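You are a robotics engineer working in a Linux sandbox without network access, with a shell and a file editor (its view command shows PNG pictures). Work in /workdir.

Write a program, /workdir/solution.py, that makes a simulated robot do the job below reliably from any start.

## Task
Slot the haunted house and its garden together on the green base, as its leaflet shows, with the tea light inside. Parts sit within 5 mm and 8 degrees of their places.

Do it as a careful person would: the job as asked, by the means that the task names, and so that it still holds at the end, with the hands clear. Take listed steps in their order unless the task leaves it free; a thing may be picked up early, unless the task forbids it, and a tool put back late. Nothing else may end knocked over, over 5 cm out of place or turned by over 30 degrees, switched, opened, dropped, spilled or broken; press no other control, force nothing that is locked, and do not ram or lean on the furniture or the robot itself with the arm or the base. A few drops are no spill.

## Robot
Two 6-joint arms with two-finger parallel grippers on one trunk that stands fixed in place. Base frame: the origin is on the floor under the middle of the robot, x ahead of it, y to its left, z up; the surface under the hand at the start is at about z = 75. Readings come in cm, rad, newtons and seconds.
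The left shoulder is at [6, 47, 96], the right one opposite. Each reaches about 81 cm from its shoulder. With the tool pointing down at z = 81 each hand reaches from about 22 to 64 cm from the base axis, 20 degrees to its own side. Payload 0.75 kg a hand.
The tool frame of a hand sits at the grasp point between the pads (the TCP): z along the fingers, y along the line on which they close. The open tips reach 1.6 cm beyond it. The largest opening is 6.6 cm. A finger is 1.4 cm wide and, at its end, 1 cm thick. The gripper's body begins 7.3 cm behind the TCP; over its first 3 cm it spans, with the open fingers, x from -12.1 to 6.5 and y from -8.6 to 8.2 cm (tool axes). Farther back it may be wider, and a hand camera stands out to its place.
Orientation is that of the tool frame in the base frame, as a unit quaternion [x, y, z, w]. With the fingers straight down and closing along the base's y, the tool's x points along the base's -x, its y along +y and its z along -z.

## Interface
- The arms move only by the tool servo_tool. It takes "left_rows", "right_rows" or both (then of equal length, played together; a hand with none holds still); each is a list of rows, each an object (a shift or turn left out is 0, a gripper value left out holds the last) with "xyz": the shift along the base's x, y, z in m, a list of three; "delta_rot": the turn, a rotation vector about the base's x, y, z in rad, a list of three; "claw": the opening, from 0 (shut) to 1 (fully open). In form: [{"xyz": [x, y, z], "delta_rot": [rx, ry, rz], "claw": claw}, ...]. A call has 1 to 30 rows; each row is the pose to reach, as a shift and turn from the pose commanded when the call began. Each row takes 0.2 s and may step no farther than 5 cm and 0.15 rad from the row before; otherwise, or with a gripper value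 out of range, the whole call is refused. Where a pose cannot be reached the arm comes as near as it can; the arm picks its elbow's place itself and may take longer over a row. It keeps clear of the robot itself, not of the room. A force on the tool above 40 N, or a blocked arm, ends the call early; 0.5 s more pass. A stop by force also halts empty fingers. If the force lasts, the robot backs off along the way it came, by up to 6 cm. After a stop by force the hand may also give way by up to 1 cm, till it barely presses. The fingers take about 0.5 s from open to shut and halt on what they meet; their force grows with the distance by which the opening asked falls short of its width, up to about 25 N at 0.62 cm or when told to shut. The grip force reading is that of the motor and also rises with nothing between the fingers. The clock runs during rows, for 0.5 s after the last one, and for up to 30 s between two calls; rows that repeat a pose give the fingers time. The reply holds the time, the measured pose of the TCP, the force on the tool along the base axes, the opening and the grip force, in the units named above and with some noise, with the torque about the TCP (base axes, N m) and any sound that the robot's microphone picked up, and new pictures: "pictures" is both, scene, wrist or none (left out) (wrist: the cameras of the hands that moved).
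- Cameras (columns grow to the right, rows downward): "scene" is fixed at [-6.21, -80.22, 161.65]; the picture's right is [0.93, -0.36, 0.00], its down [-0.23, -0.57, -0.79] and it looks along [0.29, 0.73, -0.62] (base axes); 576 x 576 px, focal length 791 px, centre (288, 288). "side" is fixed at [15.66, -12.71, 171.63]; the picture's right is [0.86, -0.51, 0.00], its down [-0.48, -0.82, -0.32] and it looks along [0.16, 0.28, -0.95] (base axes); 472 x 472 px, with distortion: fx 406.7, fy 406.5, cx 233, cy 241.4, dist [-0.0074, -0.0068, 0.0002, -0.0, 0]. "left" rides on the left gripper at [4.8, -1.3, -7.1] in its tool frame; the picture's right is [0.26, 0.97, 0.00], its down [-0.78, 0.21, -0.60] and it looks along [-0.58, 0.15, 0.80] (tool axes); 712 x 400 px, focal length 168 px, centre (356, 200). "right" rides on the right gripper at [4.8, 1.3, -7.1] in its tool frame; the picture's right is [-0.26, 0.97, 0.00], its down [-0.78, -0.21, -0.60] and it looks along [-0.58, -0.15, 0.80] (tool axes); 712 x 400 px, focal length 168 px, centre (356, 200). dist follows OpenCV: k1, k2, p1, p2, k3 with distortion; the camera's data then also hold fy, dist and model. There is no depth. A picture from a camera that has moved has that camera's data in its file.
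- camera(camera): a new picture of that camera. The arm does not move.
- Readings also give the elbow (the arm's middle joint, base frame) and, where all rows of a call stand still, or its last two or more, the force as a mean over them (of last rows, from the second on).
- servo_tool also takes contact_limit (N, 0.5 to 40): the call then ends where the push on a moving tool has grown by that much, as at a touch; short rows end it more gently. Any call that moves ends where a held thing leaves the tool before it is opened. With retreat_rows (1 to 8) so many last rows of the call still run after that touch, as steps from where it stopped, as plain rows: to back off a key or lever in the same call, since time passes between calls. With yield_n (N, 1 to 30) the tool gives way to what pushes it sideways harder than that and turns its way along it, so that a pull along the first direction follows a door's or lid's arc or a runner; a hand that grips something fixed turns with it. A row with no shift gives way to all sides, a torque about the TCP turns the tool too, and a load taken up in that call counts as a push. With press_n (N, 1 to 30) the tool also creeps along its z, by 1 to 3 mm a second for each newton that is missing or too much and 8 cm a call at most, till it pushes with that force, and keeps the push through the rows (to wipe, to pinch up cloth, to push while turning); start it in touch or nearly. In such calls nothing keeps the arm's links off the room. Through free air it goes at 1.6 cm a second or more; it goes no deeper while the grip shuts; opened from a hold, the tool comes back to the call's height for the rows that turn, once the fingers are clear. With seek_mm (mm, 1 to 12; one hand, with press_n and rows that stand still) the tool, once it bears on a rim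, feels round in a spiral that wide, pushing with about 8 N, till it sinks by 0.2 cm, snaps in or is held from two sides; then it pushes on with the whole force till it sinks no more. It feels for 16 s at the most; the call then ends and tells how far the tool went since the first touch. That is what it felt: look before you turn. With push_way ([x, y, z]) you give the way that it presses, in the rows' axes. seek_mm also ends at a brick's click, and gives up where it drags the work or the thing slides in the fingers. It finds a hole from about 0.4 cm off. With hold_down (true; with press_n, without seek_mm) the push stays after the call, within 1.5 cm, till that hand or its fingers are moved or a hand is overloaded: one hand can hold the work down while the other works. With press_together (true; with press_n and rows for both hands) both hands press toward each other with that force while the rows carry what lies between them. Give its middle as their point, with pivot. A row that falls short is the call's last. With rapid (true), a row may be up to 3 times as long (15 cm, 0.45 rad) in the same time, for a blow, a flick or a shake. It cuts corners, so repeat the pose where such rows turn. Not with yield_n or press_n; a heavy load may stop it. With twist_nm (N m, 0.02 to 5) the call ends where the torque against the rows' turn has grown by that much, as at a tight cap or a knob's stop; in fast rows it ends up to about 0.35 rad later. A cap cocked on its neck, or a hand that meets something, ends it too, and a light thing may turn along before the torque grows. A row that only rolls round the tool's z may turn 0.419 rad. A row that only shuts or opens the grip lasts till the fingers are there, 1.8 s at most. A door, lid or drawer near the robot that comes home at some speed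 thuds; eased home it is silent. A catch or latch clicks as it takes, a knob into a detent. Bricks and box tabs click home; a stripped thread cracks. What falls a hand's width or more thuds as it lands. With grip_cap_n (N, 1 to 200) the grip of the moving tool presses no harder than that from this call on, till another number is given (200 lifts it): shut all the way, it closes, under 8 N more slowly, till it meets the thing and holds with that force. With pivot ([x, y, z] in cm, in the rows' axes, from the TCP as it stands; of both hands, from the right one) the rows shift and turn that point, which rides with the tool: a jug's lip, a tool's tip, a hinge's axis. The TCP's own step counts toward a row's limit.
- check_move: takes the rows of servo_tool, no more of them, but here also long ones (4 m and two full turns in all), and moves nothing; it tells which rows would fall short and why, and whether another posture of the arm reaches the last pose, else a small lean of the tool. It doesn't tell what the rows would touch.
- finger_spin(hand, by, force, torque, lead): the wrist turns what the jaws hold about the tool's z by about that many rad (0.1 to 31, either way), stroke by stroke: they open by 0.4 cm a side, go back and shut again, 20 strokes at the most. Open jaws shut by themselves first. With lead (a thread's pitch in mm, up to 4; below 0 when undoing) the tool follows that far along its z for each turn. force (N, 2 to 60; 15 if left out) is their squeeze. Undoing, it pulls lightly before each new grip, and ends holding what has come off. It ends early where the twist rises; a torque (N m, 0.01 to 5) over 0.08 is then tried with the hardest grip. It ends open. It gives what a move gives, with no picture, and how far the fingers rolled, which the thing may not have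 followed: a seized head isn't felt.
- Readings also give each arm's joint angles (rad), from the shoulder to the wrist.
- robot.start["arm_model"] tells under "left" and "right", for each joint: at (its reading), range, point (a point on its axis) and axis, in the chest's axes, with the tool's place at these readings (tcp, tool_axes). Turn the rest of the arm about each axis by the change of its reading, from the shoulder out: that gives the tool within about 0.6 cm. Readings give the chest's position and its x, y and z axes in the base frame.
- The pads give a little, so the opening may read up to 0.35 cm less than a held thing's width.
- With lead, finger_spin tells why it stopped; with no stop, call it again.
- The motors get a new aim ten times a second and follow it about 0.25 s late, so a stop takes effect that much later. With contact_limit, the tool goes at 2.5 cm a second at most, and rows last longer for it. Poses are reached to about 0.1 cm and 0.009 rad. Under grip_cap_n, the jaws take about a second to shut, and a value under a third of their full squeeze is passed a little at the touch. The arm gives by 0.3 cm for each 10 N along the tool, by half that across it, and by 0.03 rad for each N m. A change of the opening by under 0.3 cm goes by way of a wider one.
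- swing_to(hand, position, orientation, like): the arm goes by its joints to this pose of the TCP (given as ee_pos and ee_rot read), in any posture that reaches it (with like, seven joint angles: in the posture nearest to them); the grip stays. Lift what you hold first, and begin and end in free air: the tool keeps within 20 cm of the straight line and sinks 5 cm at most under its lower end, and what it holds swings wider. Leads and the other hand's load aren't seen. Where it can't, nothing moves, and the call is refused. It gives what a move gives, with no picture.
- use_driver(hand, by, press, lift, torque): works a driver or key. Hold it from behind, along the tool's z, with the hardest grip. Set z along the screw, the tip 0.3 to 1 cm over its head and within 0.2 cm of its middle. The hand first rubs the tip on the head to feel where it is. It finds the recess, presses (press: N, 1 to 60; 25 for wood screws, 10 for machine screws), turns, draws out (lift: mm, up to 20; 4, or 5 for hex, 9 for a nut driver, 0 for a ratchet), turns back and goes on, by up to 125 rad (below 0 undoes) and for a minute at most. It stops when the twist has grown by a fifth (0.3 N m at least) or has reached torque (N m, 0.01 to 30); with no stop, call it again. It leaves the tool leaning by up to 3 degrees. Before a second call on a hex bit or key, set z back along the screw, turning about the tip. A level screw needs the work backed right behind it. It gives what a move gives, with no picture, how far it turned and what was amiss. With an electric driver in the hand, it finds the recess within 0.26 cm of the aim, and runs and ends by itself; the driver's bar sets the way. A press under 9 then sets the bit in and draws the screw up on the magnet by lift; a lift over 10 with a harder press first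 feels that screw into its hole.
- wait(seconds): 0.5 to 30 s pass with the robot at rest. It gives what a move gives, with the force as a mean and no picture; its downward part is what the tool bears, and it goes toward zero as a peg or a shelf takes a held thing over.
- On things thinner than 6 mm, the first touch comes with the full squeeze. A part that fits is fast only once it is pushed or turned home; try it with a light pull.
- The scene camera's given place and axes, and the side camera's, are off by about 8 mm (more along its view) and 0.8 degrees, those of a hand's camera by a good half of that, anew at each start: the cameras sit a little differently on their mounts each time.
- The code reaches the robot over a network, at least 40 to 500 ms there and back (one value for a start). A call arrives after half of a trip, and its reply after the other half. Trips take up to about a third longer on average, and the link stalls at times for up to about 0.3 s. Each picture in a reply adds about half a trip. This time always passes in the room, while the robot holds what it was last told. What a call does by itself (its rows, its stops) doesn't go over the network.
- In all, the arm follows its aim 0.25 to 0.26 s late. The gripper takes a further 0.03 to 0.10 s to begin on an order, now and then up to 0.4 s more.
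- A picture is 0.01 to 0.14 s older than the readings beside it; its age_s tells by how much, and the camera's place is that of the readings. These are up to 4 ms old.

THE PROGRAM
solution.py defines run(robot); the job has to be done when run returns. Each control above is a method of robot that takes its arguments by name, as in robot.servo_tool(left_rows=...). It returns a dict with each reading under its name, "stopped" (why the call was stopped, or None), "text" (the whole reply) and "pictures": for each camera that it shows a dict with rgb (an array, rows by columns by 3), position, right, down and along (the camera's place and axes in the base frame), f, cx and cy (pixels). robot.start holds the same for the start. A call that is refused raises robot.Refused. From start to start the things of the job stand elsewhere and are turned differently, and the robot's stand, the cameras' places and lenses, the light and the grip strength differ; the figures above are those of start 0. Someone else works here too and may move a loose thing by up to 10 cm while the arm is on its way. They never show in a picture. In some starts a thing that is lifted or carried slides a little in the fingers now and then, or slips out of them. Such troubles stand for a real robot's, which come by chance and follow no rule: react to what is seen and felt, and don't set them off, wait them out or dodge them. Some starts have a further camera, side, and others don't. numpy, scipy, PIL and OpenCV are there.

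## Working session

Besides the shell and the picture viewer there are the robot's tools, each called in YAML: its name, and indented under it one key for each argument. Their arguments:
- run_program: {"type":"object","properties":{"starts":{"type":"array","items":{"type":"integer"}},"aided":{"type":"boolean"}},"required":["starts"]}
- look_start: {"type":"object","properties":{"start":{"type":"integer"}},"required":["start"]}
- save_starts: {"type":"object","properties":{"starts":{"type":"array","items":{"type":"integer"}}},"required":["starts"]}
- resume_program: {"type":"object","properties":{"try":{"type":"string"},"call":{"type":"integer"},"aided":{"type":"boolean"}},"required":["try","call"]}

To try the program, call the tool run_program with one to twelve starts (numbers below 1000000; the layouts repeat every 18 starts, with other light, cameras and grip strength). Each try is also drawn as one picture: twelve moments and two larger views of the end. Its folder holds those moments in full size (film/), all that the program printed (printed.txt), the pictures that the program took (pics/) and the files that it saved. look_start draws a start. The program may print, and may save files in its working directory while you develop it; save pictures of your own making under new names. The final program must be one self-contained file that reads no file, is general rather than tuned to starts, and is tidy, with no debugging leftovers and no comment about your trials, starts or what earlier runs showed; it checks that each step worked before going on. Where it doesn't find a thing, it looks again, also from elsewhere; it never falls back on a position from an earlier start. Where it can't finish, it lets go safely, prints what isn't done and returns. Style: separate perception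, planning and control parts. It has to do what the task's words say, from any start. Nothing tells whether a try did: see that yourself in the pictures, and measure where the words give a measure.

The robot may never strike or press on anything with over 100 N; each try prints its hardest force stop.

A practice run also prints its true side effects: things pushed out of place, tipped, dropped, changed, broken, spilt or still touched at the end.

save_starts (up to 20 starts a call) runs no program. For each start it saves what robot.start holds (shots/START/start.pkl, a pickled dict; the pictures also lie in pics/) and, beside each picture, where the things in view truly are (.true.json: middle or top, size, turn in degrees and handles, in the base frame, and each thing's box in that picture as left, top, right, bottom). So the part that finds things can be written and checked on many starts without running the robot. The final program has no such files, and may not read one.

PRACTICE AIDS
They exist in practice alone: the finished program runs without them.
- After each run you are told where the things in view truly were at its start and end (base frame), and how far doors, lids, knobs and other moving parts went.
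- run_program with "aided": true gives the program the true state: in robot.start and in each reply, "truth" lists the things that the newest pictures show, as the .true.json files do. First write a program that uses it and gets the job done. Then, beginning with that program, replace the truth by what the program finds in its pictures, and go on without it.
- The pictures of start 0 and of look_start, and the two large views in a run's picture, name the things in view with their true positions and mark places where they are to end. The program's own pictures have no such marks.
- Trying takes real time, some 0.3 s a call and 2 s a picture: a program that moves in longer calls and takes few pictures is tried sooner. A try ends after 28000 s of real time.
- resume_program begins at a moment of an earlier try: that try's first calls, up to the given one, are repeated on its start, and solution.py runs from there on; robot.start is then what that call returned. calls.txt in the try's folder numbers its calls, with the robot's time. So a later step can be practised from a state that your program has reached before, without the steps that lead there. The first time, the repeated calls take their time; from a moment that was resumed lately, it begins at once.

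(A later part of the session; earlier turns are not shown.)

run_program:
  starts: [23,29,25,18,21,34]
  aided: true

```text
start 23: the program ran to its end; ended at 1626 s after 826 calls; force stops 0; side effects: none; picture: runs/013_start23/film.png
truly, at the start (base frame, cm): slotted lawn base middle [42.6, 12.0, 75.7], turned -90.0 degrees; rear house wall middle [57.5, 34.5, 81.2], turned -90.0 degrees; door house wall middle [53.3, 34.5, 81.2], turned -90.0 degrees; short house wall middle [49.1, 34.5, 78.8], turned -90.0 degrees; short house wall middle [44.9, 34.5, 78.8], turned -90.0 degrees; plywood bat middle [45.8, -17.8, 77.2], turned -90.0 degrees; forked tree middle [54.2, -9.8, 80.9], turned -90.0 degrees; tall tree middle [54.2, -18.4, 80.9], turned -90.0 degrees; plywood moon middle [58.4, -14.0, 81.5], turned -90.0 degrees; plywood ghost middle [50.0, -18.0, 78.8], turned -90.0 degrees; plywood gravestone middle [45.8, -9.8, 77.9], turned -90.0 degrees; picket fence middle [40.7, 34.5, 77.4], turned -90.0 degrees; picket fence middle [36.5, 34.5, 77.4], turned -90.0 degrees; garden gate middle [50.0, -9.8, 78.3], turned -90.0 degrees; wooden pumpkin middle [65.3, -23.4, 76.4], turned -99.0 degrees; wooden pumpkin middle [63.6, -8.0, 76.3], turned -96.0 degrees
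truly, at the end (base frame, cm): slotted lawn base middle [43.3, 11.8, 75.7], turned -91.0 degrees; rear house wall middle [49.5, 11.7, 81.2], turned -91.0 degrees; door house wall middle [43.1, 11.8, 81.2], turned -91.0 degrees; short house wall middle [46.3, 7.8, 79.8], turned -1.0 degrees; short house wall middle [46.3, 15.7, 79.8], turned 179.0 degrees; plywood bat middle [46.4, 11.7, 89.0], turned -91.0 degrees; forked tree middle [47.7, 21.7, 80.9], turned 89.0 degrees; tall tree middle [47.7, 21.7, 81.9], turned -1.0 degrees; plywood moon middle [49.5, 1.4, 81.5], turned -91.0 degrees; plywood ghost middle [44.1, 1.6, 78.8], turned -91.0 degrees; plywood gravestone middle [40.6, 21.8, 77.9], turned 89.0 degrees; picket fence middle [35.8, 4.2, 77.4], turned -91.0 degrees; picket fence middle [36.0, 19.7, 77.4], turned -91.0 degrees; garden gate middle [35.9, 12.0, 78.3], turned -91.0 degrees; wooden pumpkin middle [39.3, 6.7, 77.5], turned -95.0 degrees; wooden pumpkin middle [39.5, 16.1, 77.5], turned -86.0 degrees
83) | l: base (188, 0.83) F (104, 0.79)  in base [-7.42 -7.76  0.05] [ 0.13  0.3  -0.11] 
[779 1538s] ===== second fence 
[779 1538s] take second fence left lean 0 pinch [0.  2.2 1.7] at [37.1  34.47 76.43] tilt 0 -> base True
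[781 1544s]    look l: base (108, 0.71) F (101, 0.87)  in base [-6.92 22.5   0.09] [ 0.09 -0.12  0.84] 
[782 1547s]     settle 1 calls -> 0.5 [-0.08  0.11 -0.04] [ 0.32 -0.17  0.47]
[783 1548s]     line True asked [ 0.12 -0.07 -1.86] got [-0.01 -0.16 -1.85] force [0.8, -0.7, 2.0] gap 1.91
[786 1551s]     settle 3 calls -> 0.3 [ 0.   -0.   -0.05] [0.39 0.14 0.08]
[787 1553s]   grip -> 0.00 gap 0.19 force 30.8
[790 1557s]    look l: base (0, 0.0) F (50, 0.73)  in base [-6.61 22.31  3.55] [ 0.68 -0.3  -0.27] tip [-0.02  2.33  1.83] lean 1 True 
[790 1557s] put second fence left base True [-7.4  7.8 -0. ]
[793 1562s]    look r: base (298, 0.86) F (87, 0.87) | l: base (159, 0.82) F (56, 0.73)  in base [-7.6   8.11  5.6 ] [-0.17  0.22  0.76] tip [-0.01  2.27  1.62] lean 0 True 
[798 1570s]     settle 5 calls -> 2.1 [ 0.18 -0.    0.08] [ 0.09 -0.42 -0.4 ]
[799 1570s]    look l: base (180, 0.81) F (54, 0.8)  in base [-7.39  7.69  1.32] [ 0.28 -0.08  0.1 ] tip [-0.01  2.29  1.71] lean 1 True 
[804 1577s]     settle 5 calls -> 1.4 [ 0.1  -0.18  0.31] [-0.81  0.02  0.37]
[805 1578s]     dip True asked 0.41 got [-0.09 -0.03 -0.35] force [-4.5, 3.6, 1.7]
[806 1579s]     line True asked [ 0.    0.   -0.85] got [ 0.1  -0.08 -0.39] force [-3.7, 2.3, 6.0] gap 0.19
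[807 1580s]     line True asked [-0.1   0.08 -0.85] got [ 0.02 -0.02 -0.59] force [-2.8, 3.2, 8.2] gap 0.19
[808 1581s]     line True asked [-0.12  0.1  -0.72] got [ 0.04  0.01 -0.04] force [-4.5, 3.9, 15.8] gap 0.19
[809 1582s]    look r: base (283, 0.85) F (77, 0.83) | l: base (301, 0.83) F (54, 0.75)  in base [-7.36  7.72  0.03] [-0.21 -0.27 -0.24] tip [-0.    2.25  1.54] lean 1 True 
[809 1582s]   sits -> True h 0.03 [0.09 0.42]
[811 1587s]   grip -> 1.10 gap 1.09 force 0.0
[813 1589s]    look r: base (281, 0.89) F (100, 0.84) | l: base (94, 0.87) F (57, 0.86)  in base [-7.4   7.74  0.04] [-0.03  0.55  0.05] 
[813 1589s] review 
[815 1594s]    look l: base (187, 0.85) 
[815 1594s] park left
[818 1601s]    look r: base (253, 0.85) 
[818 1601s] park right
[821 1611s]    look l: base (227, 0.83) 
[821 1611s] park left
[824 1620s]    look r: base (119, 0.84) 
[824 1620s]   review -> []
[824 1620s] park left
[825 1622s] park right
All parts are in their places.
[826 1626s] cpu 219.511796578

start 29: the program ran to its end; ended at 1253 s after 653 calls; force stops 0; side effects: none; picture: runs/013_start29/film.png
truly, at the start (base frame, cm): slotted lawn base middle [33.2, 10.8, 75.7], turned -92.0 degrees; rear house wall middle [47.5, 34.5, 81.2], turned -90.0 degrees; door house wall middle [43.3, 34.5, 81.2], turned -90.0 degrees; short house wall middle [39.1, 34.5, 78.8], turned -90.0 degrees; short house wall middle [34.9, 34.5, 78.8], turned -90.0 degrees; plywood bat middle [35.8, -17.8, 77.2], turned -90.0 degrees; forked tree middle [44.2, -9.8, 80.9], turned -90.0 degrees; tall tree middle [44.2, -18.4, 80.9], turned -90.0 degrees; plywood moon middle [48.4, -14.0, 81.5], turned -90.0 degrees; plywood ghost middle [40.0, -18.0, 78.8],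 turned -90.0 degrees; plywood gravestone middle [35.8, -9.8, 77.9], turned -90.0 degrees; picket fence middle [30.7, 34.5, 77.4], turned -90.0 degrees; picket fence middle [26.5, 34.5, 77.4], turned -90.0 degrees; garden gate middle [40.0, -9.8, 78.3], turned -90.0 degrees; wooden pumpkin middle [34.7, -23.6, 76.8], turned 166.0 degrees; wooden pumpkin middle [47.9, 3.9, 76.8], turned 13.0 degrees
truly, at the end (base frame, cm): slotted lawn base middle [33.5, 11.2, 75.7], turned -92.0 degrees; rear house wall middle [39.7, 11.0, 81.2], turned -92.0 degrees; door house wall middle [33.3, 11.2, 81.2], turned -92.0 degrees; short house wall middle [36.4, 7.1, 79.8], turned -2.0 degrees; short house wall middle [36.6, 15.1, 79.8], turned 178.0 degrees; plywood bat middle [36.6, 11.1, 89.0], turned -91.0 degrees; forked tree middle [38.0, 21.1, 80.9], turned -92.0 degrees; tall tree middle [38.0, 21.1, 81.9], turned 0.0 degrees; plywood moon middle [39.3, 0.7, 81.5], turned -92.0 degrees; plywood ghost middle [34.2, 0.9, 78.8], turned -92.0 degrees; plywood gravestone middle [31.0, 21.2, 77.9], turned -91.0 degrees; picket fence middle [25.9, 3.7, 77.4], turned -92.0 degrees; picket fence middle [26.3, 19.3, 77.4], turned -92.0 degrees; garden gate middle [26.1, 11.5, 78.3], turned -92.0 degrees; wooden pumpkin middle [29.5, 6.1, 77.5], turned 76.0 degrees; wooden pumpkin middle [29.7, 15.5, 77.5], turned -58.0 degrees
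.79) | l: base (189, 0.85) F (108, 0.83)  in base [-7.4  -7.74  0.06] [ 0.86  0.03 -0.25] 
[614 1173s] ===== second fence 
[614 1173s] take second fence left lean 0 pinch [0.  2.2 1.7] at [26.56 35.09 76.49] tilt 0 -> base True
[616 1179s]    look l: base (85, 0.78) F (111, 0.87)  in base [-7.66 23.15  0.1 ] [ 0.12 -0.32  1.74] 
[617 1182s]     settle 1 calls -> 0.2 [-0.02  0.05 -0.  ] [-0.04  0.11 -0.05]
[618 1183s]     line True asked [ 0.05 -0.02 -1.9 ] got [ 0.09 -0.08 -1.79] force [0.5, 0.4, 2.6] gap 1.91
[618 1183s]     settle 0 calls -> 0.7 [ 0.06 -0.06  0.11] [ 0.31 -0.06 -0.13]
[619 1184s]   grip -> 0.00 gap 0.2 force 28.0
[622 1188s]    look l: base (0, 0.0) F (45, 0.8)  in base [-7.43 22.93  3.67] [ 0.89 -0.78  0.58] tip [-0.02  2.38  1.99] lean 1 True 
[622 1188s] put second fence left base True [-7.4  7.8 -0. ]
[625 1195s]    look r: base (187, 0.74) F (81, 0.86) | l: base (200, 0.81) F (58, 0.76)  in base [-7.64  8.14  5.63] [-0.81  1.    1.16] tip [-0.    2.29  1.74] lean 1 True 
[626 1197s]     settle 1 calls -> 0.4 [ 0.09  0.09 -0.  ] [ 1.56 -0.65  0.37]
[629 1201s]     settle 3 calls -> 0.7 [ 0.1  -0.05  0.16] [ 0.25 -0.    0.29]
[630 1202s]    look l: base (131, 0.76) F (51, 0.82)  in base [-7.27  7.69  1.19] [ 0.51 -0.56 -0.51] tip [-0.02  2.32  1.86] lean 1 True 
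[631 1203s]     settle 1 calls -> 1.0 [ 0.02  0.05 -0.14] [-0.64  0.15  0.25]
[632 1205s]     dip True asked 0.87 got [-0.18  0.27 -0.85] force [2.0, 1.0, 2.2]
[633 1206s]     line True asked [ 0.    0.   -0.85] got [ 0.03  0.01 -0.84] force [-0.5, 1.9, 6.8] gap 0.2
[634 1207s]     line True asked [-0.03 -0.01 -0.79] got [ 0.06 -0.09 -0.23] force [-2.8, 4.0, 20.7] gap 0.19
[635 1208s]    look r: base (112, 0.83) F (40, 0.84) | l: base (308, 0.83) F (54, 0.78)  in base [-7.47  7.85  0.1 ] [-0.51 -0.19 -0.09] tip [-0.01  2.24  1.47] lean 1 True 
[635 1208s]   sits -> True h 0.10 [0.13 0.55]
[637 1211s]   grip -> 1.10 gap 1.11 force 0.0
[639 1214s]    look r: base (140, 0.84) F (62, 0.8) | l: base (107, 0.85) F (77, 0.79)  in base [-7.44  7.82  0.08] [-1.04 -0.08 -0.14] 
[639 1214s] review 
[641 1218s]    look l: base (200, 0.82) 
[641 1218s] park left
[644 1225s]    look r: base (208, 0.81) 
[644 1225s] park right
[648 1238s]    look l: base (259, 0.84) 
[648 1238s] park left
[651 1247s]    look r: base (96, 0.85) [('r', 'moon', (173, 0.17))]
[651 1247s]   review -> []
[651 1247s] park left
[652 1249s] park right
All parts are in their places.
[653 1253s] cpu 183.33506218099998

start 25: the program ran to its end; ended at 1212 s after 682 calls; force stops 0; side effects: none; picture: runs/013_start25/film.png
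truly, at the start (base frame, cm): slotted lawn base middle [37.3, 11.3, 75.7], turned -84.0 degrees; rear house wall middle [52.5, 34.5, 81.2], turned -90.0 degrees; door house wall middle [48.3, 34.5, 81.2], turned -90.0 degrees; short house wall middle [44.1, 34.5, 78.8], turned -90.0 degrees; short house wall middle [39.9, 34.5, 78.8], turned -90.0 degrees; plywood bat middle [40.8, -17.8, 77.2], turned -90.0 degrees; forked tree middle [49.2, -9.8, 80.9], turned -90.0 degrees; tall tree middle [49.2, -18.4, 80.9], turned -90.0 degrees; plywood moon middle [53.4, -14.0, 81.5], turned -90.0 degrees; plywood ghost middle [45.0, -18.0, 78.8], turned -90.0 degrees; plywood gravestone middle [40.8, -9.8, 77.9], turned -90.0 degrees; picket fence middle [35.7, 34.5, 77.4], turned -90.0 degrees; picket fence middle [31.5, 34.5, 77.4], turned -90.0 degrees; garden gate middle [45.0, -9.8, 78.3], turned -90.0 degrees; wooden pumpkin middle [56.9, -24.1, 76.8], turned 4.0 degrees; wooden pumpkin middle [29.4, -14.9, 76.4], turned -94.0 degrees
truly, at the end (base frame, cm): slotted lawn base middle [37.4, 11.5, 75.7], turned -84.0 degrees; rear house wall middle [43.6, 12.1, 81.2], turned -84.0 degrees; door house wall middle [37.2, 11.5, 81.2], turned -84.0 degrees; short house wall middle [40.9, 7.9, 79.8], turned 6.0 degrees; short house wall middle [40.0, 15.8, 79.8], turned -174.0 degrees; plywood bat middle [40.4, 11.8, 89.0], turned -84.0 degrees; forked tree middle [40.4, 22.0, 80.9], turned -84.0 degrees; tall tree middle [40.5, 22.0, 81.9], turned 6.0 degrees; plywood moon middle [44.9, 1.9, 81.5], turned -84.0 degrees; plywood ghost middle [39.5, 1.4, 78.8], turned -83.0 degrees; plywood gravestone middle [33.5, 21.2, 77.9], turned -84.0 degrees; picket fence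 middle [30.9, 3.0, 77.4], turned -84.0 degrees; picket fence middle [29.2, 18.5, 77.4], turned -84.0 degrees; garden gate middle [30.1, 10.8, 78.3], turned -84.0 degrees; wooden pumpkin middle [34.1, 6.0, 77.5], turned 32.0 degrees; wooden pumpkin middle [33.1, 15.3, 77.5], turned 78.0 degrees
, 0.83) F (87, 0.79)  in base [-7.42 -7.78  0.05] [-0.18  0.32 -0.63] 
[643 1139s] ===== second fence 
[643 1139s] take second fence left lean 0 pinch [0.  2.2 1.7] at [31.87 34.47 76.51] tilt 0 -> base True
[645 1145s]    look l: base (49, 0.75) F (95, 0.86)  in base [-3.37 23.51  0.05] [ 0.06 -0.25 -6.17] 
[646 1147s]     settle 1 calls -> 0.6 [ 0.23  0.08 -0.03] [ 0.06  0.1  -0.22]
[647 1148s]     line True asked [ 0.09  0.23 -1.87] got [ 0.11  0.22 -1.86] force [0.5, -1.1, 2.1] gap 1.88
[647 1148s]     settle 0 calls -> 0.3 [ 0.01 -0.02  0.01] [ 0.1   0.13 -0.4 ]
[648 1149s]   grip -> 0.00 gap 0.19 force 33.2
[651 1153s]    look l: base (0, 0.0) F (43, 0.75)  in base [-3.08 23.33  3.75] [-0.   -0.67 -6.52] tip [-0.03  2.32  1.82] lean 0 True 
[651 1153s] put second fence left base True [-7.4  7.8  0. ]
[654 1159s]    look r: base (141, 0.83) F (69, 0.8) | l: base (246, 0.89) F (37, 0.72)  in base [-7.29  8.05  5.49] [0.61 0.07 0.2 ] tip [-0.02  2.28  1.75] lean 0 True 
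[658 1164s]     settle 4 calls -> 1.0 [ 0.1  -0.14  0.22] [-0.14  0.34  0.38]
[659 1166s]    look l: base (298, 0.87) F (50, 0.79)  in base [-7.45  7.67  1.  ] [-0.17 -0.53 -0.81] tip [-0.02  2.3   1.81] lean 0 True 
[661 1168s]     settle 2 calls -> 0.9 [ 0.11 -0.15  0.17] [-0.64  0.39 -0.19]
[662 1169s]     dip True asked 0.55 got [-0.15  0.18 -0.42] force [-0.6, 0.2, 1.9]
[663 1170s]     line True asked [ 0.    0.   -0.85] got [ 0.1  -0.05 -0.95] force [2.4, 0.8, 1.7] gap 0.19
[664 1172s]    STOP stopped in row 3 (left hand): the force on the tool changed by as much as was asked; the commanded pose now li
[664 1172s]     line False asked [-0.1   0.05 -0.82] got [ 0.03 -0.08 -0.04] force [-0.4, -2.0, 1.5] gap 0.19
[665 1173s]    look r: base (124, 0.87) F (67, 0.81) | l: base (302, 0.87) F (47, 0.79)  in base [-7.44  7.82  0.04] [-0.27 -0.57  0.16] tip [-0.02  2.29  1.72] lean 0 True 
[665 1173s]   sits -> True h 0.04 [0.07 0.65]
[667 1176s]   grip -> 1.10 gap 1.08 force 0.1
[669 1178s]    look r: base (104, 0.88) F (81, 0.8) | l: base (252, 0.9) F (55, 0.81)  in base [-7.42  7.85  0.04] [-0.25  0.14  0.06] 
[669 1178s] review 
[671 1183s]    look l: base (181, 0.84) 
[671 1183s] park left
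[674 1189s]    look r: base (216, 0.86) 
[674 1189s] park right
[677 1198s]    look l: base (231, 0.81) 
[677 1198s] park left
[680 1207s]    look r: base (148, 0.86) 
[680 1207s]   review -> []
[680 1207s] park left
[681 1208s] park right
All parts are in their places.
[682 1212s] cpu 184.703395481

start 18: the program ran to its end; ended at 1143 s after 621 calls; force stops 0; side effects: none; picture: runs/013_start18/film.png
truly, at the start (base frame, cm): slotted lawn base middle [32.9, 8.3, 75.7], turned -92.0 degrees; rear house wall middle [47.5, 34.5, 81.2], turned -90.0 degrees; door house wall middle [43.3, 34.5, 81.2], turned -90.0 degrees; short house wall middle [39.1, 34.5, 78.8], turned -90.0 degrees; short house wall middle [34.9, 34.5, 78.8], turned -90.0 degrees; plywood bat middle [35.8, -17.8, 77.2], turned -90.0 degrees; forked tree middle [44.2, -9.8, 80.9], turned -90.0 degrees; tall tree middle [44.2, -18.4, 80.9], turned -90.0 degrees; plywood moon middle [48.4, -14.0, 81.5], turned -90.0 degrees; plywood ghost middle [40.0, -18.0, 78.8], turned -90.0 degrees; plywood gravestone middle [35.8, -9.8, 77.9], turned -90.0 degrees; picket fence middle [30.7, 34.5, 77.4], turned -90.0 degrees; picket fence middle [26.5, 34.5, 77.4], turned -90.0 degrees; garden gate middle [40.0, -9.8, 78.3], turned -90.0 degrees; wooden pumpkin middle [51.8, 4.3, 76.8], turned -88.0 degrees; wooden pumpkin middle [26.4, -21.0, 76.8], turned 132.0 degrees
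truly, at the end (base frame, cm): slotted lawn base middle [33.1, 8.3, 75.7], turned -92.0 degrees; rear house wall middle [39.3, 8.1, 81.2], turned -92.0 degrees; door house wall middle [32.9, 8.3, 81.2], turned -92.0 degrees; short house wall middle [36.0, 4.2, 79.8], turned -2.0 degrees; short house wall middle [36.3, 12.2, 79.8], turned -2.0 degrees; plywood bat middle [36.3, 8.2, 89.0], turned -92.0 degrees; forked tree middle [37.5, 18.2, 80.9], turned -92.0 degrees; tall tree middle [37.6, 18.2, 81.9], turned -2.0 degrees; plywood moon middle [39.2, -2.3, 81.5], turned -92.0 degrees; plywood ghost middle [33.8, -2.0, 78.8], turned -92.0 degrees; plywood gravestone middle [30.6, 18.4, 77.9], turned -92.0 degrees; picket fence middle [25.5, 0.7, 77.4], turned -91.0 degrees; picket fence middle [25.9, 16.2, 77.4], turned -92.0 degrees; garden gate middle [25.7, 8.5, 78.3], turned -92.0 degrees; wooden pumpkin middle [29.4, 12.6, 77.5], turned -7.0 degrees; wooden pumpkin middle [29.1, 3.2, 77.5], turned -47.0 degrees
 take second fence left lean 0 pinch [0.  2.2 1.7] at [25.85 34.86 76.59] tilt 0 -> base True
[586 1070s]    look l: base (36, 0.85) F (85, 0.87)  in base [-7.45 26.01  0.11] [ 0.23 -0.26  1.75] 
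[587 1072s]     settle 1 calls -> 0.8 [ 0.25  0.19 -0.02] [-0.19  0.32 -0.33]
[588 1073s]     line True asked [ 0.18  0.24 -1.89] got [ 0.19  0.27 -1.81] force [0.4, -0.7, 2.7] gap 1.89
[588 1073s]     settle 0 calls -> 0.5 [-0.03 -0.01  0.08] [ 0.21 -0.16  0.13]
[589 1074s]   grip -> 0.00 gap 0.17 force 32.7
[592 1078s]    look l: base (0, 0.0) F (45, 0.78)  in base [-7.44 25.72  3.61] [ 0.73 -0.3   0.6 ] tip [-0.01  2.27  1.88] lean 1 True 
[592 1078s] put second fence left base True [-7.4  7.8 -0. ]
[595 1084s]    look r: base (87, 0.62) F (99, 0.77) | l: base (244, 0.87) F (50, 0.78)  in base [-7.53  8.33  5.73] [-0.25  0.46  0.76] tip [-0.    2.21  1.76] lean 1 True 
[596 1086s]     settle 1 calls -> 0.3 [-0.06 -0.02  0.09] [ 1.18 -0.19 -0.26]
[597 1088s]     settle 1 calls -> 0.4 [-0.03 -0.03 -0.01] [ 0.46 -0.12  0.18]
[598 1089s]    look l: base (309, 0.87) F (55, 0.8)  in base [-7.15  7.58  1.49] [-0.22 -0.55 -0.12] tip [-0.01  2.23  1.79] lean 1 True 
[599 1091s]     settle 1 calls -> 0.4 [0.03 0.   0.09] [-0.45 -0.15  0.14]
[600 1092s]     dip True asked 0.63 got [-0.15  0.18 -0.45] force [1.0, -1.0, 2.0]
[601 1093s]     line True asked [ 0.    0.   -0.85] got [ 0.01 -0.01 -0.91] force [1.2, -0.9, 2.1] gap 0.17
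[602 1094s]    STOP stopped in row 3 (left hand): the force on the tool changed by as much as was asked; the commanded pose now li
[602 1094s]     line False asked [-0.01  0.01 -0.85] got [ 0.04 -0.07  0.  ] force [0.2, 0.0, 1.4] gap 0.17
[603 1096s]    look r: base (54, 0.79) F (72, 0.83) | l: base (321, 0.84) F (50, 0.77)  in base [-7.46  7.74  0.1 ] [-0.36  0.15 -0.26] tip [-0.01  2.21  1.74] lean 1 True 
[603 1096s]   sits -> True h 0.10 [0.13 0.47]
[605 1099s]   grip -> 1.10 gap 1.07 force 0.0
[607 1102s]    look r: base (72, 0.83) F (98, 0.84) | l: base (241, 0.87) F (61, 0.82)  in base [-7.46  7.74  0.11] [-0.34  0.34 -0.46] 
[607 1102s] review 
[609 1107s]    look l: base (196, 0.85) [('l', 'second side wall', (50, 0.32))]
[609 1107s] park left
[612 1114s]    look r: base (208, 0.81) 
[612 1114s] park right
[616 1127s]    look l: base (307, 0.82) 
[616 1127s] park left
[619 1137s]    look r: base (95, 0.88) 
[619 1137s]   review -> []
[619 1137s] park left
[620 1139s] park right
All parts are in their places.
[621 1143s] cpu 156.711383813

start 21: the program ran to its end; ended at 1094 s after 571 calls; force stops 0; side effects: none; picture: runs/013_start21/film.png
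truly, at the start (base frame, cm): slotted lawn base middle [32.7, 16.2, 75.7], turned -88.0 degrees; rear house wall middle [47.5, 39.5, 81.2], turned -90.0 degrees; door house wall middle [43.3, 39.5, 81.2], turned -90.0 degrees; short house wall middle [39.1, 39.5, 78.8], turned -90.0 degrees; short house wall middle [34.9, 39.5, 78.8], turned -90.0 degrees; plywood bat middle [35.8, -12.8, 77.2], turned -90.0 degrees; forked tree middle [44.2, -4.8, 80.9], turned -90.0 degrees; tall tree middle [44.2, -13.4, 80.9], turned -90.0 degrees; plywood moon middle [48.4, -9.0, 81.5], turned -90.0 degrees; plywood ghost middle [40.0, -13.0, 78.8], turned -90.0 degrees; plywood gravestone middle [35.8, -4.8, 77.9], turned -90.0 degrees; picket fence middle [30.7, 39.5, 77.4], turned -90.0 degrees; picket fence middle [26.5, 39.5, 77.4], turned -90.0 degrees; garden gate middle [40.0, -4.8, 78.3], turned -90.0 degrees; wooden pumpkin middle [24.1, -15.5, 76.8], turned -108.0 degrees; wooden pumpkin middle [47.6, -19.3, 76.3], turned 131.0 degrees
truly, at the end (base frame, cm): slotted lawn base middle [32.6, 16.4, 75.7], turned -88.0 degrees; rear house wall middle [38.9, 16.6, 81.2], turned -88.0 degrees; door house wall middle [32.5, 16.4, 81.2], turned -88.0 degrees; short house wall middle [35.8, 12.5, 79.8], turned 1.0 degrees; short house wall middle [35.6, 20.5, 79.8], turned 1.0 degrees; plywood bat middle [35.7, 16.5, 89.0], turned -89.0 degrees; forked tree middle [36.6, 26.5, 80.9], turned -88.0 degrees; tall tree middle [36.6, 26.5, 81.9], turned 4.0 degrees; plywood moon middle [39.4, 6.3, 81.5], turned -88.0 degrees; plywood ghost middle [34.0, 6.0, 78.8], turned -89.0 degrees; plywood gravestone middle [29.6, 26.3, 77.9], turned -88.0 degrees; picket fence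 middle [25.5, 8.4, 77.4], turned -88.0 degrees; picket fence middle [25.0, 23.9, 77.4], turned -88.0 degrees; garden gate middle [25.3, 16.2, 78.3], turned -88.0 degrees; wooden pumpkin middle [28.6, 20.4, 77.5], turned 5.0 degrees; wooden pumpkin middle [28.9, 11.0, 77.5], turned -153.0 degrees
) F (79, 0.83) | l: base (217, 0.82) F (90, 0.78)  in base [-7.4  -7.76  0.07] [0.57 0.44 0.07] 
[526 1004s] ===== second fence 
[526 1004s] take second fence left lean 0 pinch [0.  2.2 1.7] at [26.37 39.72 76.55] tilt 0 -> base True
[528 1010s]    look l: base (74, 0.79) F (107, 0.78)  in base [-5.48 23.39  0.09] [ 0.19 -0.37 -1.66] 
[529 1013s]     settle 1 calls -> 0.3 [-0.03  0.02  0.08] [0.06 0.08 0.06]
[530 1014s]     line True asked [ 0.03 -0.03 -1.98] got [-0.02  0.   -1.95] force [0.9, -0.3, 1.0] gap 1.9
[530 1014s]     settle 0 calls -> 0.4 [-0.03  0.05  0.03] [-0.11  0.04  0.4 ]
[531 1016s]   grip -> 0.00 gap 0.19 force 28.1
[534 1019s]    look l: base (0, 0.0) F (46, 0.79)  in base [-5.48 23.27  3.84] [ 0.3  -0.59 -1.49] tip [-0.01  2.33  1.74] lean 0 True 
[534 1019s] put second fence left base True [-7.4  7.8  0. ]
[538 1032s]    look r: base (26, 0.81) F (70, 0.85) | l: base (250, 0.87) F (51, 0.81)  in base [-7.52  8.01  5.62] [ 0.19  0.55 -0.5 ] tip [-0.    2.31  1.71] lean 0 True 
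[542 1038s]     settle 4 calls -> 0.7 [ 0.08 -0.07  0.07] [-0.19  0.02  0.01]
[543 1039s]    look l: base (304, 0.79) F (49, 0.8)  in base [-7.35  7.63  1.46] [ 0.01 -0.69  0.05] tip [-0.01  2.32  1.7 ] lean 0 True 
[548 1044s]     settle 5 calls -> 1.3 [ 0.03  0.04 -0.15] [-0.25  0.47 -0.33]
[549 1045s]     dip True asked 0.88 got [-0.24  0.34 -0.9 ] force [-0.2, 0.3, 5.7]
[550 1046s]     line True asked [ 0.    0.   -0.85] got [ 0.03 -0.04 -0.71] force [-1.9, 2.0, 10.9] gap 0.19
[551 1048s]     line True asked [-0.03  0.04 -0.86] got [ 0.07 -0.09 -0.42] force [-3.8, 3.2, 21.3] gap 0.25
[552 1048s]     line True asked [-0.11  0.13 -0.44] got [-0.02  0.02 -0.02] force [-3.1, 3.2, 22.2] gap 0.18
[553 1049s]    look r: base (29, 0.81) F (0, 0.0) | l: base (329, 0.83) F (53, 0.68)  in base [-7.44  7.83 -0.07] [ 0.36  0.03 -0.09] tip [-0.01  2.25  1.34] lean 0 True 
[553 1049s]   sits -> True h -0.07 [0.08 0.37]
[555 1053s]   grip -> 1.10 gap 1.1 force 0.1
[557 1056s]    look r: base (29, 0.78) F (0, 0.0) | l: base (173, 0.86) F (59, 0.81)  in base [-7.42  7.82 -0.01] [-0.14  0.41  0.14] 
[557 1056s] review 
[559 1060s]    look l: base (200, 0.86) 
[559 1060s] park left
[562 1067s]    look r: base (212, 0.86) 
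[562 1067s] park right
[566 1078s]    look l: base (144, 0.86) 
[566 1078s] park left
[569 1088s]    look r: base (106, 0.86) 
[569 1088s]   review -> []
[569 1088s] park left
[570 1089s] park right
All parts are in their places.
[571 1094s] cpu 142.449568695

start 34: the program ran to its end; ended at 1316 s after 754 calls; force stops 0; side effects: none; picture: runs/013_start34/film.png
truly, at the start (base frame, cm): slotted lawn base middle [43.7, 9.0, 75.7], turned -89.0 degrees; rear house wall middle [57.5, 34.5, 81.2], turned -90.0 degrees; door house wall middle [53.3, 34.5, 81.2], turned -90.0 degrees; short house wall middle [49.1, 34.5, 78.8], turned -90.0 degrees; short house wall middle [44.9, 34.5, 78.8], turned -90.0 degrees; plywood bat middle [45.8, -17.8, 77.2], turned -90.0 degrees; forked tree middle [54.2, -9.8, 80.9], turned -90.0 degrees; tall tree middle [54.2, -18.4, 80.9], turned -90.0 degrees; plywood moon middle [58.4, -14.0, 81.5], turned -90.0 degrees; plywood ghost middle [50.0, -18.0, 78.8], turned -90.0 degrees; plywood gravestone middle [45.8, -9.8, 77.9], turned -90.0 degrees; picket fence middle [40.7, 34.5, 77.4], turned -90.0 degrees; picket fence middle [36.5, 34.5, 77.4], turned -90.0 degrees; garden gate middle [50.0, -9.8, 78.3], turned -90.0 degrees; wooden pumpkin middle [34.3, -9.9, 76.8], turned -151.0 degrees; wooden pumpkin middle [32.4, -17.7, 76.8], turned -64.0 degrees
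truly, at the end (base frame, cm): slotted lawn base middle [44.2, 9.2, 75.7], turned -89.0 degrees; rear house wall middle [50.4, 9.2, 81.2], turned -89.0 degrees; door house wall middle [44.0, 9.2, 81.2], turned -89.0 degrees; short house wall middle [47.3, 5.3, 79.8], turned -180.0 degrees; short house wall middle [47.2, 13.2, 79.8], turned 1.0 degrees; plywood bat middle [47.3, 9.3, 89.0], turned -89.0 degrees; forked tree middle [48.4, 19.2, 80.9], turned -89.0 degrees; tall tree middle [48.4, 19.3, 81.9], turned 1.0 degrees; plywood moon middle [50.7, -1.0, 81.5], turned -90.0 degrees; plywood ghost middle [45.3, -1.1, 78.8], turned -90.0 degrees; plywood gravestone middle [41.3, 19.1, 77.9], turned 91.0 degrees; picket fence middle [36.9, 1.3, 77.4], turned -89.0 degrees; picket fence middle [36.7, 17.0, 77.4], turned -89.0 degrees; garden gate middle [36.8, 9.2, 78.3], turned -89.0 degrees; wooden pumpkin middle [40.3, 13.3, 77.5], turned -116.0 degrees; wooden pumpkin middle [40.4, 4.0, 77.5], turned -45.0 degrees
, 0.84) F (101, 0.77)  in base [-7.38 -7.83  0.07] [ 0.54  0.39 -0.  ] 
[714 1244s] ===== second fence 
[714 1244s] take second fence left lean 0 pinch [0.  2.2 1.7] at [36.4  34.5  76.44] tilt 0 -> base True
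[716 1250s]    look l: base (32, 0.8) F (113, 0.84)  in base [-7.56 25.4   0.08] [ 0.05 -0.06 -0.24] 
[717 1252s]     settle 1 calls -> 0.3 [0.04 0.07 0.01] [-0.01  0.08 -0.07]
[718 1254s]     line True asked [ 0.07  0.04 -1.91] got [ 0.05  0.14 -1.85] force [0.8, -0.8, 1.3] gap 1.87
[718 1254s]     settle 0 calls -> 0.6 [-0.11  0.02  0.07] [ 0.02 -0.36  0.19]
[719 1255s]   grip -> 0.00 gap 0.2 force 26.9
[722 1258s]    look l: base (0, 0.0) F (56, 0.8)  in base [-7.29 25.28  3.8 ] [ 0.48 -0.58  0.11] tip [-0.03  2.34  1.81] lean 0 True 
[722 1258s] put second fence left base True [-7.4  7.8  0. ]
[725 1263s]    look r: base (308, 0.86) F (92, 0.86) | l: base (278, 0.88) F (50, 0.77)  in base [-7.4   8.07  5.41] [ 0.16  0.51 -0.01] tip [-0.02  2.32  1.77] lean 0 True 
[727 1267s]     settle 2 calls -> 0.7 [ 0.06 -0.13  0.15] [-0.15  0.01  0.08]
[728 1268s]    look l: base (326, 0.86) F (60, 0.79)  in base [-7.32  7.82  1.31] [ 0.29 -0.35 -0.25] tip [-0.02  2.33  1.81] lean 1 True 
[733 1272s]     settle 5 calls -> 1.0 [-0.03  0.15 -0.11] [-0.05  0.28  0.  ]
[734 1273s]     dip True asked 0.83 got [-0.24  0.11 -0.77] force [0.3, 0.4, 1.6]
[735 1275s]     line True asked [ 0.    0.   -0.85] got [-0.09  0.17 -0.92] force [0.5, 0.4, 2.8] gap 0.2
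[736 1276s]    STOP stopped in row 3 (left hand): the force on the tool changed by as much as was asked; the commanded pose now li
[736 1276s]     line False asked [ 0.09 -0.17 -0.76] got [ 0.14 -0.02  0.04] force [-0.9, -0.2, 0.2] gap 0.2
[737 1277s]    look r: base (267, 0.89) F (81, 0.82) | l: base (345, 0.88) F (52, 0.81)  in base [-7.45  7.86  0.04] [-0.17  0.01 -0.  ] tip [-0.02  2.31  1.75] lean 0 True 
[737 1277s]   sits -> True h 0.04 [0.08 0.17]
[739 1280s]   grip -> 1.10 gap 1.08 force 0.1
[741 1283s]    look r: base (278, 0.89) F (105, 0.81) | l: base (272, 0.88) F (63, 0.83)  in base [-7.44  7.85  0.05] [-0.25  0.51  0.07] 
[741 1283s] review 
[743 1286s]    look l: base (176, 0.87) 
[743 1286s] park left
[746 1293s]    look r: base (265, 0.87) 
[746 1293s] park right
[749 1302s]    look l: base (235, 0.82) 
[749 1302s] park left
[752 1311s]    look r: base (119, 0.85) 
[752 1311s]   review -> []
[752 1311s] park left
[753 1312s] park right
All parts are in their places.
[754 1316s] cpu 192.724562736
```

```bash
cd /workdir; for r in runs/013_*; do echo "=== $r"; grep -nE "^[a-z ]+: |sits -> False|TEXT|search|Traceback|find .* False" $r/printed.txt | cut -c1-190; done
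```

```text
=== runs/013_start18
216:[266 483s]   sits -> False h 1.03 [1.07 1.02]
229:[286 506s]   sits -> False h 1.01 [1.09 0.7 ]
301:[386 692s]   sits -> False h 1.00 [1.06 1.6 ]
335:[434 758s] search ('first pumpkin', array([51.79,  5.2 , 76.81]))
362:[473 843s] search ('second pumpkin', array([ 26.95, -20.68,  76.8 ]))
371:[482 864s]    find second pumpkin 1 False  0.5s
372:second pumpkin: it is not where it was
373:[483 867s] search ('second pumpkin', array([ 27.08, -20.69,  77.03]))
382:[493 887s]    find second pumpkin 1 False  0.5s
397:[513 927s]   sits -> False h 0.86 [0.9  0.52]
=== runs/013_start21
10:[6 18s]    find second pumpkin 4 False  2.7s
11:[6 18s] search ('second pumpkin',)
64:[60 135s]   sits -> False h 1.07 [1.1  0.29]
270:[323 618s]   sits -> False h 0.53 [0.53 1.99]
289:[350 668s]    TEXT left hand out of reach, approached as far as the arm can: row 16 (row 16: joint 6 at its end (1 is at the shoulder); short by 0.7 cm and 0.07 rad)
323:[392 732s] search ('first pumpkin', array([ 24.02, -15.41,  77.05]))
350:[429 808s] search ('second pumpkin', array([ 47.63, -19.34,  76.42]))
=== runs/013_start23
8:[6 22s]    find tea light 4 False  2.0s
11:[6 22s] search ('tea light',)
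14:[10 45s]    find tea light 2 False  0.9s
100:[112 240s]    TEXT left hand out of reach, approached as far as the arm can: row 17 (row 17: the arm is stretched; short by 1.0 cm and 0.052 rad)
101:first side wall: the arm did not get through
114:[126 269s]   sits -> False h 1.01 [1.02 0.48]
398:[530 1021s] search ('first pumpkin', array([64.38, -7.93, 76.29]))
416:[555 1078s]    find garden rack 1 False  0.6s
424:[566 1098s] search ('first pumpkin', array([ 43.93, -15.38,  77.91]))
431:first pumpkin: it lies otherwise than it did
432:[574 1124s] search ('first pumpkin', array([ 43.96, -15.61,  77.94]))
456:[603 1192s] search ('first pumpkin', array([37.43,  0.67, 77.77]))
483:[637 1266s] search ('second pumpkin', array([ 66.22, -23.41,  76.32]))
507:[669 1334s] search ('second pumpkin', array([ 43.85, -16.12,  77.82]))
550:[734 1456s]   sits -> False h 0.70 [0.71 2.05]
=== runs/013_start25
8:[6 17s]    find tea light 4 False  1.9s
11:[6 17s] search ('tea light',)
14:[10 40s]    find tea light 2 False  0.5s
17:[14 49s]    find tea light 2 False  1.0s
20:[18 59s]    find tea light 2 False  0.7s
23:[22 67s]    find tea light 2 False  0.7s
93:[95 187s]   sits -> False h 1.03 [1.03 0.97]
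264:[327 586s]   sits -> False h 1.16 [1.16 0.88]
367:[462 806s] search ('first pumpkin', array([ 29.55, -14.99,  76.21]))
372:[467 828s]    TEXT right hand out of reach, approached as far as the arm can: row 7 (row 7: joint 5 at its end (1 is at the shoulder); short by 1.1 cm and 0.0 rad)
393:[494 879s] search ('first pumpkin', array([37.74, -9.47, 77.76]))
421:[533 959s] search ('second pumpkin', array([ 57.09, -24.3 ,  76.72]))
463:[593 1058s]   sits -> False h 1.07 [1.15 1.38]
492:[629 1121s]   sits -> False h 1.04 [1.06 0.67]
=== runs/013_start29
4:[3 4s]    find wall rack 2 False  2.4s
22:[6 17s] search ('first pumpkin', array([48.29,  4.77, 76.8 ]))
327:[397 786s]   sits -> False h 0.69 [0.69 1.94]
336:[409 800s]   sits -> False h 1.05 [1.08 1.11]
371:[453 861s] search ('first pumpkin', array([ 31.37, -13.08,  77.81]))
398:[491 942s] search ('second pumpkin', array([ 35.62, -23.1 ,  76.84]))
420:[523 1008s]   sits -> False h 0.84 [0.94 1.58]
448:[561 1078s]   sits -> False h 0.59 [0.6  2.08]
455:[570 1089s]   sits -> False h 1.05 [1.24 0.36]
=== runs/013_start34
7:[6 20s]    find roof 4 False  3.3s
8:[6 20s]    find tea light 4 False  1.7s
11:[6 20s] search ('roof',)
14:[10 39s]    find roof 2 False  1.4s
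17:[14 52s]    find roof 2 False  1.3s
20:[19 64s]    find roof 2 False  1.5s
23:[23 72s]    find roof 2 False  1.1s
26:[27 80s]    find roof 2 False  2.2s
30:[32 93s]    find roof 2 False  1.4s
33:[36 102s]    find roof 2 False  1.6s
36:[40 112s]    find roof 2 False  1.5s
37:[40 112s] search ('tea light',)
40:[44 122s]    find tea light 2 False  0.7s
59:tea light: it lies otherwise than it did
60:[56 158s] search ('tea light', array([58.56,  2.36, 76.91]))
103:[113 259s]   sits -> False h 1.03 [1.07 0.69]
113:[131 277s]   sits -> False h 1.02 [1.14 1.44]
122:[145 292s]   sits -> False h 1.03 [1.15 1.68]
178:[216 397s]   sits -> False h 3.16 [3.17 0.75]
216:[257 461s] search ('roof', None)
219:[261 469s]    find roof 2 False  1.1s
444:[555 984s] search ('first pumpkin', array([34.39, -9.95, 76.7 ]))
472:[593 1052s] search ('second pumpkin', array([ 32.45, -17.78,  76.68]))
495:[619 1099s]   sits -> False h 0.81 [0.91 2.32]
504:[635 1117s]   sits -> False h 0.50 [0.51 7.26]
531:[673 1176s]   sits -> False h 0.97 [1.   1.29]
```

View /workdir/runs/013_start23/film.png

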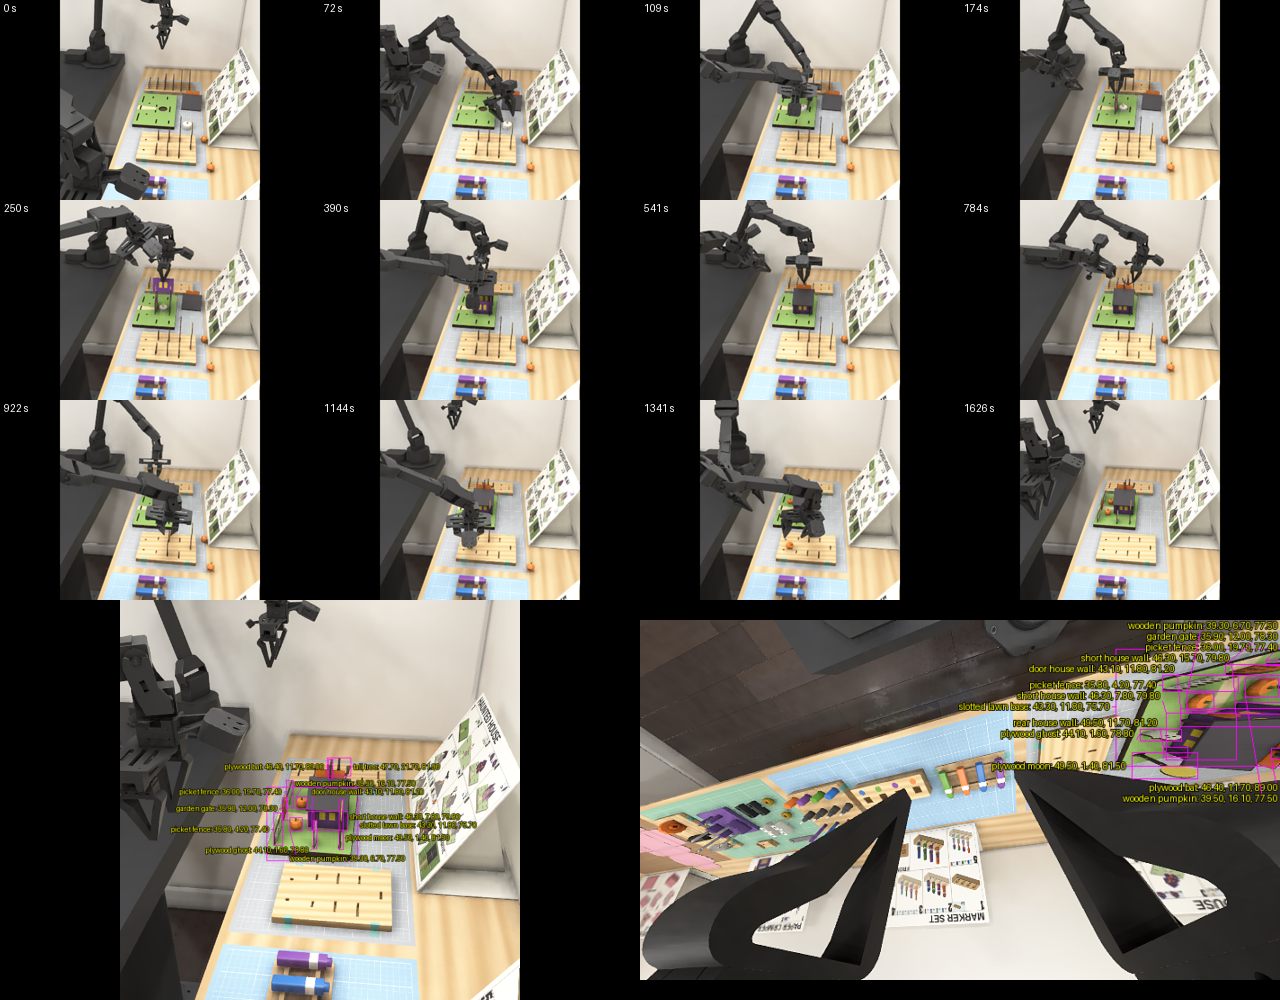

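```bash
cd /workdir && cat dev/lk.py; sed -n 1,66p runs/013_start34/printed.txt | cut -c1-200; sed -n 214,232p runs/013_start34/printed.txt | cut -c1-200
```

```text
import sys;sys.path.insert(0,'dev')
import eng
from eng import *
model=pickle.load(open('/workdir/runs/006_start6/log.pkl','rb'))[0]['arm_model']
CH={a:Chain(model[a],np.array([0,0,96.])) for a in SIDES}
def rundir(r):
    a,_,b=str(r).partition('.');return glob.glob(f'/workdir/runs/{int(a):03d}_start{b or "*"}')[0]
def log(r): return {e['n']:e for e in pickle.load(open(rundir(r)+'/log.pkl','rb'))}
def looks(r,want=None):
    with open(rundir(r)+'/looks.pkl','rb') as f:
        while True:
            try: L=pickle.load(f)
            except EOFError: return
            if want is None or L['n'] in want: yield L
def world_of(snap):
    w=World.__new__(World);w.__dict__.update({k:copy.copy(v) for k,v in snap.items()});w.chains=CH;return w
def views_of(L,w):
    g=dict(w.gain);out=[]
    for s,png in L['views']:
        v=View(w,s);v.rgb=cv2.imdecode(png,1).astype(np.float32)*g.get(s,np.float32(1));v.blur=blur_of(v.rgb);out.append(v)
    return out
def rel(T): return f"{T[:3,3]} {np.degrees(to_twist(T)[3:])}"
def crop_at(w,v,name,hw=110,hh=75):
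    c=v.project(apply(inverse(w.frame(eye(v.side),v))@w.frame(name,v),SHAPES[name].centre))
    x=int(np.clip(c[0],hw,712-hw));y=int(np.clip(c[1],hh,400-hh));return (x-hw,y-hh,x+hw,y+hh)
if __name__=='__main__':
    # lk.py run n,n,n cols mode(full|crop|raw|both) [scale]
    ims=[];lab=[];mode=sys.argv[4];sc=int(sys.argv[5]) if len(sys.argv)>5 else (1 if mode=='full' else 3)
    want=sys.argv[2].split(',')
    for L in looks(sys.argv[1],[int(x.rstrip('lr')) for x in want]):
        w=world_of(L['after'])
        for v in views_of(L,w):
            if not (str(L['n']) in want or f"{L['n']}{v.side[0]}" in want): continue
            f=L['focus'] if L['focus'] in w.local else 'base'
            c=None if mode=='full' else crop_at(w,v,f,330//sc,225//sc)
            if mode in('raw','both'): ims.append(overlay(w,v,[],sc,c));lab.append(f"{L['n']}{v.side[0]}")
            if mode!='raw': ims.append(overlay(w,v,w.things()+[v.side],sc,c));lab.append(f"{L['n']}{v.side[0]}")
    cv2.imwrite('/workdir/dev/a.png',mont(ims,int(sys.argv[3]),1,lab))
[0 0s] survey 
[3 7s]    look l: base None | r: base None 
[3 7s]    find base 2 True None [43.23  8.66 76.5 ] [-0.01  0.01  0.39] tilt 0 3.7s
[3 7s]    find wall rack 2 True None [46.99 34.68 76.49] [0.01 0.01 0.07] tilt 0 2.0s
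[3 7s]    find garden rack 2 True None [ 49.82 -14.04  76.5 ] [-0.    0.01  0.21] tilt 0 2.7s
[6 20s]    look l: base (351, 0.74) | r: base (363, 0.77) 
[6 20s]    find roof 4 False  3.3s
[6 20s]    find tea light 4 False  1.7s
[6 20s]    find first pumpkin 4 True None [34.33 -9.78 75.83] [ 0.18 -0.41 -2.96] tilt 0 2.5s
[6 20s]    find second pumpkin 4 True None [ 32.39 -17.62  75.83] [-0.12 -0.06 -3.48] tilt 0 3.0s
[6 20s] search ('roof',)
[8 34s]    look r: base (215, 0.87) 
[10 39s]    look r: base (10, 0.91) 
[10 39s]    find roof 2 False  1.4s
[12 46s]    look r: base (470, 0.71) 
[14 52s]    look r: base (83, 0.89) 
[14 52s]    find roof 2 False  1.3s
[17 61s]    look r: base (0, 0.0) 
[19 64s]    look r: base (72, 0.59) 
[19 64s]    find roof 2 False  1.5s
[21 69s]    look r: base (0, 0.0) 
[23 72s]    look r: base (0, 0.0) 
[23 72s]    find roof 2 False  1.1s
[25 76s]    look l: base (152, 0.92) 
[27 80s]    look l: base (190, 0.89) 
[27 80s]    find roof 2 False  2.2s
[29 85s]    look l: base (838, 0.81) 
[29 85s] park right
[32 93s]    look l: base (468, 0.77) 
[32 93s]    find roof 2 False  1.4s
[34 98s]    look l: base (0, 0.0) 
[36 102s]    look l: base (199, 0.87) 
[36 102s]    find roof 2 False  1.6s
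[38 107s]    look l: base (0, 0.0) 
[40 112s]    look l: base (200, 0.82) 
[40 112s]    find roof 2 False  1.5s
[40 112s] search ('tea light',)
[42 118s]    look r: base (367, 0.88) 
[44 122s]    look r: base (12, 0.88) 
[44 122s]    find tea light 2 False  0.7s
[46 128s]    look r: base (484, 0.68) 
[48 134s]    look r: base (86, 0.89) 
[48 134s]    find tea light 2 True None [61.46  4.58 75.02] [ 0.   -0.01  2.59] tilt 0 0.5s
[48 134s]   survey -> base [43.64  8.94 76.48] [0.01 0.08 1.11]
wall rack [46.88 34.46 76.45] [0.2  0.11 0.19]
garden rack [ 49.64 -14.1   76.44] [ 0.09 -0.    0.22]
leaflet [65.84 10.26 75.18] [0.07 3.11 0.6 ]
tea light [61.46  4.58 75.02] [ 0.   -0.01  2.59]
first pumpkin [ 34.34 -10.02  75.86] [ 0.45  0.09 -3.87]
second pumpkin [ 32.42 -17.85  75.85] [ 0.31 -0.25 -6.9 ]
{'left': array([ 0.77,  0.36, -0.53, -1.81,  0.71, -0.16]), 'right': array([ 1.87,  0.15,  0.05, -5.11, -0.86, -3.15])}
[48 134s] ===== tea light 
[48 134s] take tea light left lean 45 pinch [ 0.   -0.35  1.25] at [61.46  4.58 75.02] tilt 0 -> base True
[52 150s]    look l: base (198, 0.79) F (70, 0.69)  in base [17.81 -4.68 -1.43] [-0.04 -0.08  1.81] 
[53 152s]     settle 1 calls -> 0.9 [-0.35 -0.04 -0.27] [ 0.01 -0.33  0.06]
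[54 154s]     line True asked [-0.   -0.06 -2.72] got [-0.05 -0.19 -1.96] force [-6.5, 3.2, 3.7] gap 6.2
[55 155s]    look l: base (209, 0.82) F (68, 0.59)  in base [17.96 -4.83 -1.44] [-0.08 -0.06  2.06] [('l', 'leaflet', (85, 0.25))]
[55 155s]    find tea light 1 True None [58.56  2.36 75.01] [-0.   -0.    8.82] tilt 0 0.6s
tea light: it lies otherwise than it did
[56 158s] search ('tea light', array([58.56,  2.36, 76.91]))
[56 158s] park right
[59 164s]    look l: base (217, 0.75) [('l', 'tea light', (58, 0.14))]
[61 170s]    look l: base (341, 0.8) [('l', 'tea light', (47, 0.07))]
[61 170s]    find tea light 2 True None [61.49  4.73 75.04] [-0.01 -0.05 -1.26] tilt 0 0.7s
[61 170s] take tea light left lean 45 pinch [ 0.   -0.35  1.25] at [61.49  4.73 75.04] tilt 0 -> base True
[64 178s]    look l: base (0, 0.0) F (73, 0.79)  in base [17.8  -4.6  -1.43] [-0.02 -0.09 -1.84] 
[257 461s]    look r: base (96, 0.57) F (65, 0.72) | l: base (300, 0.8) F (91, 0.59)  in base [ 3.    4.05 -0.02] [-0.04  0.13 89.88] 
[257 461s] ===== roof 
[257 461s] search ('roof', None)
[259 464s]    look r: base (218, 0.68) 
[261 469s]    look r: base (277, 0.78) 
[261 469s]    find roof 2 False  1.1s
[261 469s] park left
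[264 477s]    look r: base (265, 0.65) 
[266 483s]    look r: base (121, 0.78) [('r', 'leaflet', (309, 0.26))]
[266 483s]    find roof 2 True None [57.25 11.03 79.91] [ -0.04  -0.02 -89.17] tilt 0 1.4s
[266 483s] take roof left lean 18 pinch [0.   0.   0.74] at [57.25 11.03 79.91] tilt 0 -> base True
[266 483s] park right
[270 497s]    look l: base (56, 0.85) F (189, 0.86)  in base [13.73  1.97  3.49] [  0.01   0.01 -90.28] 
[271 499s]     settle 1 calls -> 0.7 [ 0.17  0.15 -0.22] [-0.37  0.36 -0.15]
[272 501s]     line True asked [ 0.08 -0.14 -1.79] got [ 0.04 -0.16 -1.61] force [1.8, -0.5, 1.5] gap 1.9
[273 502s]    look l: base (29, 0.8) F (238, 0.84)  in base [13.72  1.96  3.49] [  0.05   0.01 -90.34] 
[273 502s]     settle 0 calls -> 0.8 [0.08 0.09 0.05] [ 0.39 -0.22  0.38]
[274 503s]   grip -> 0.00 gap 0.22 force 26.4
[277 508s]    look l: base (53, 0.83) F (176, 0.87)  in base [13.93  1.66 14.17] [ -0.31  -0.31 -90.23] tip [-0.02 -0.14  0.75] lean 18 True 
```

```bash
cd /workdir && python3 dev/lk.py 13.34 3,6,12,14,29,55,266 2 full 1
```

```text
(no output)
```

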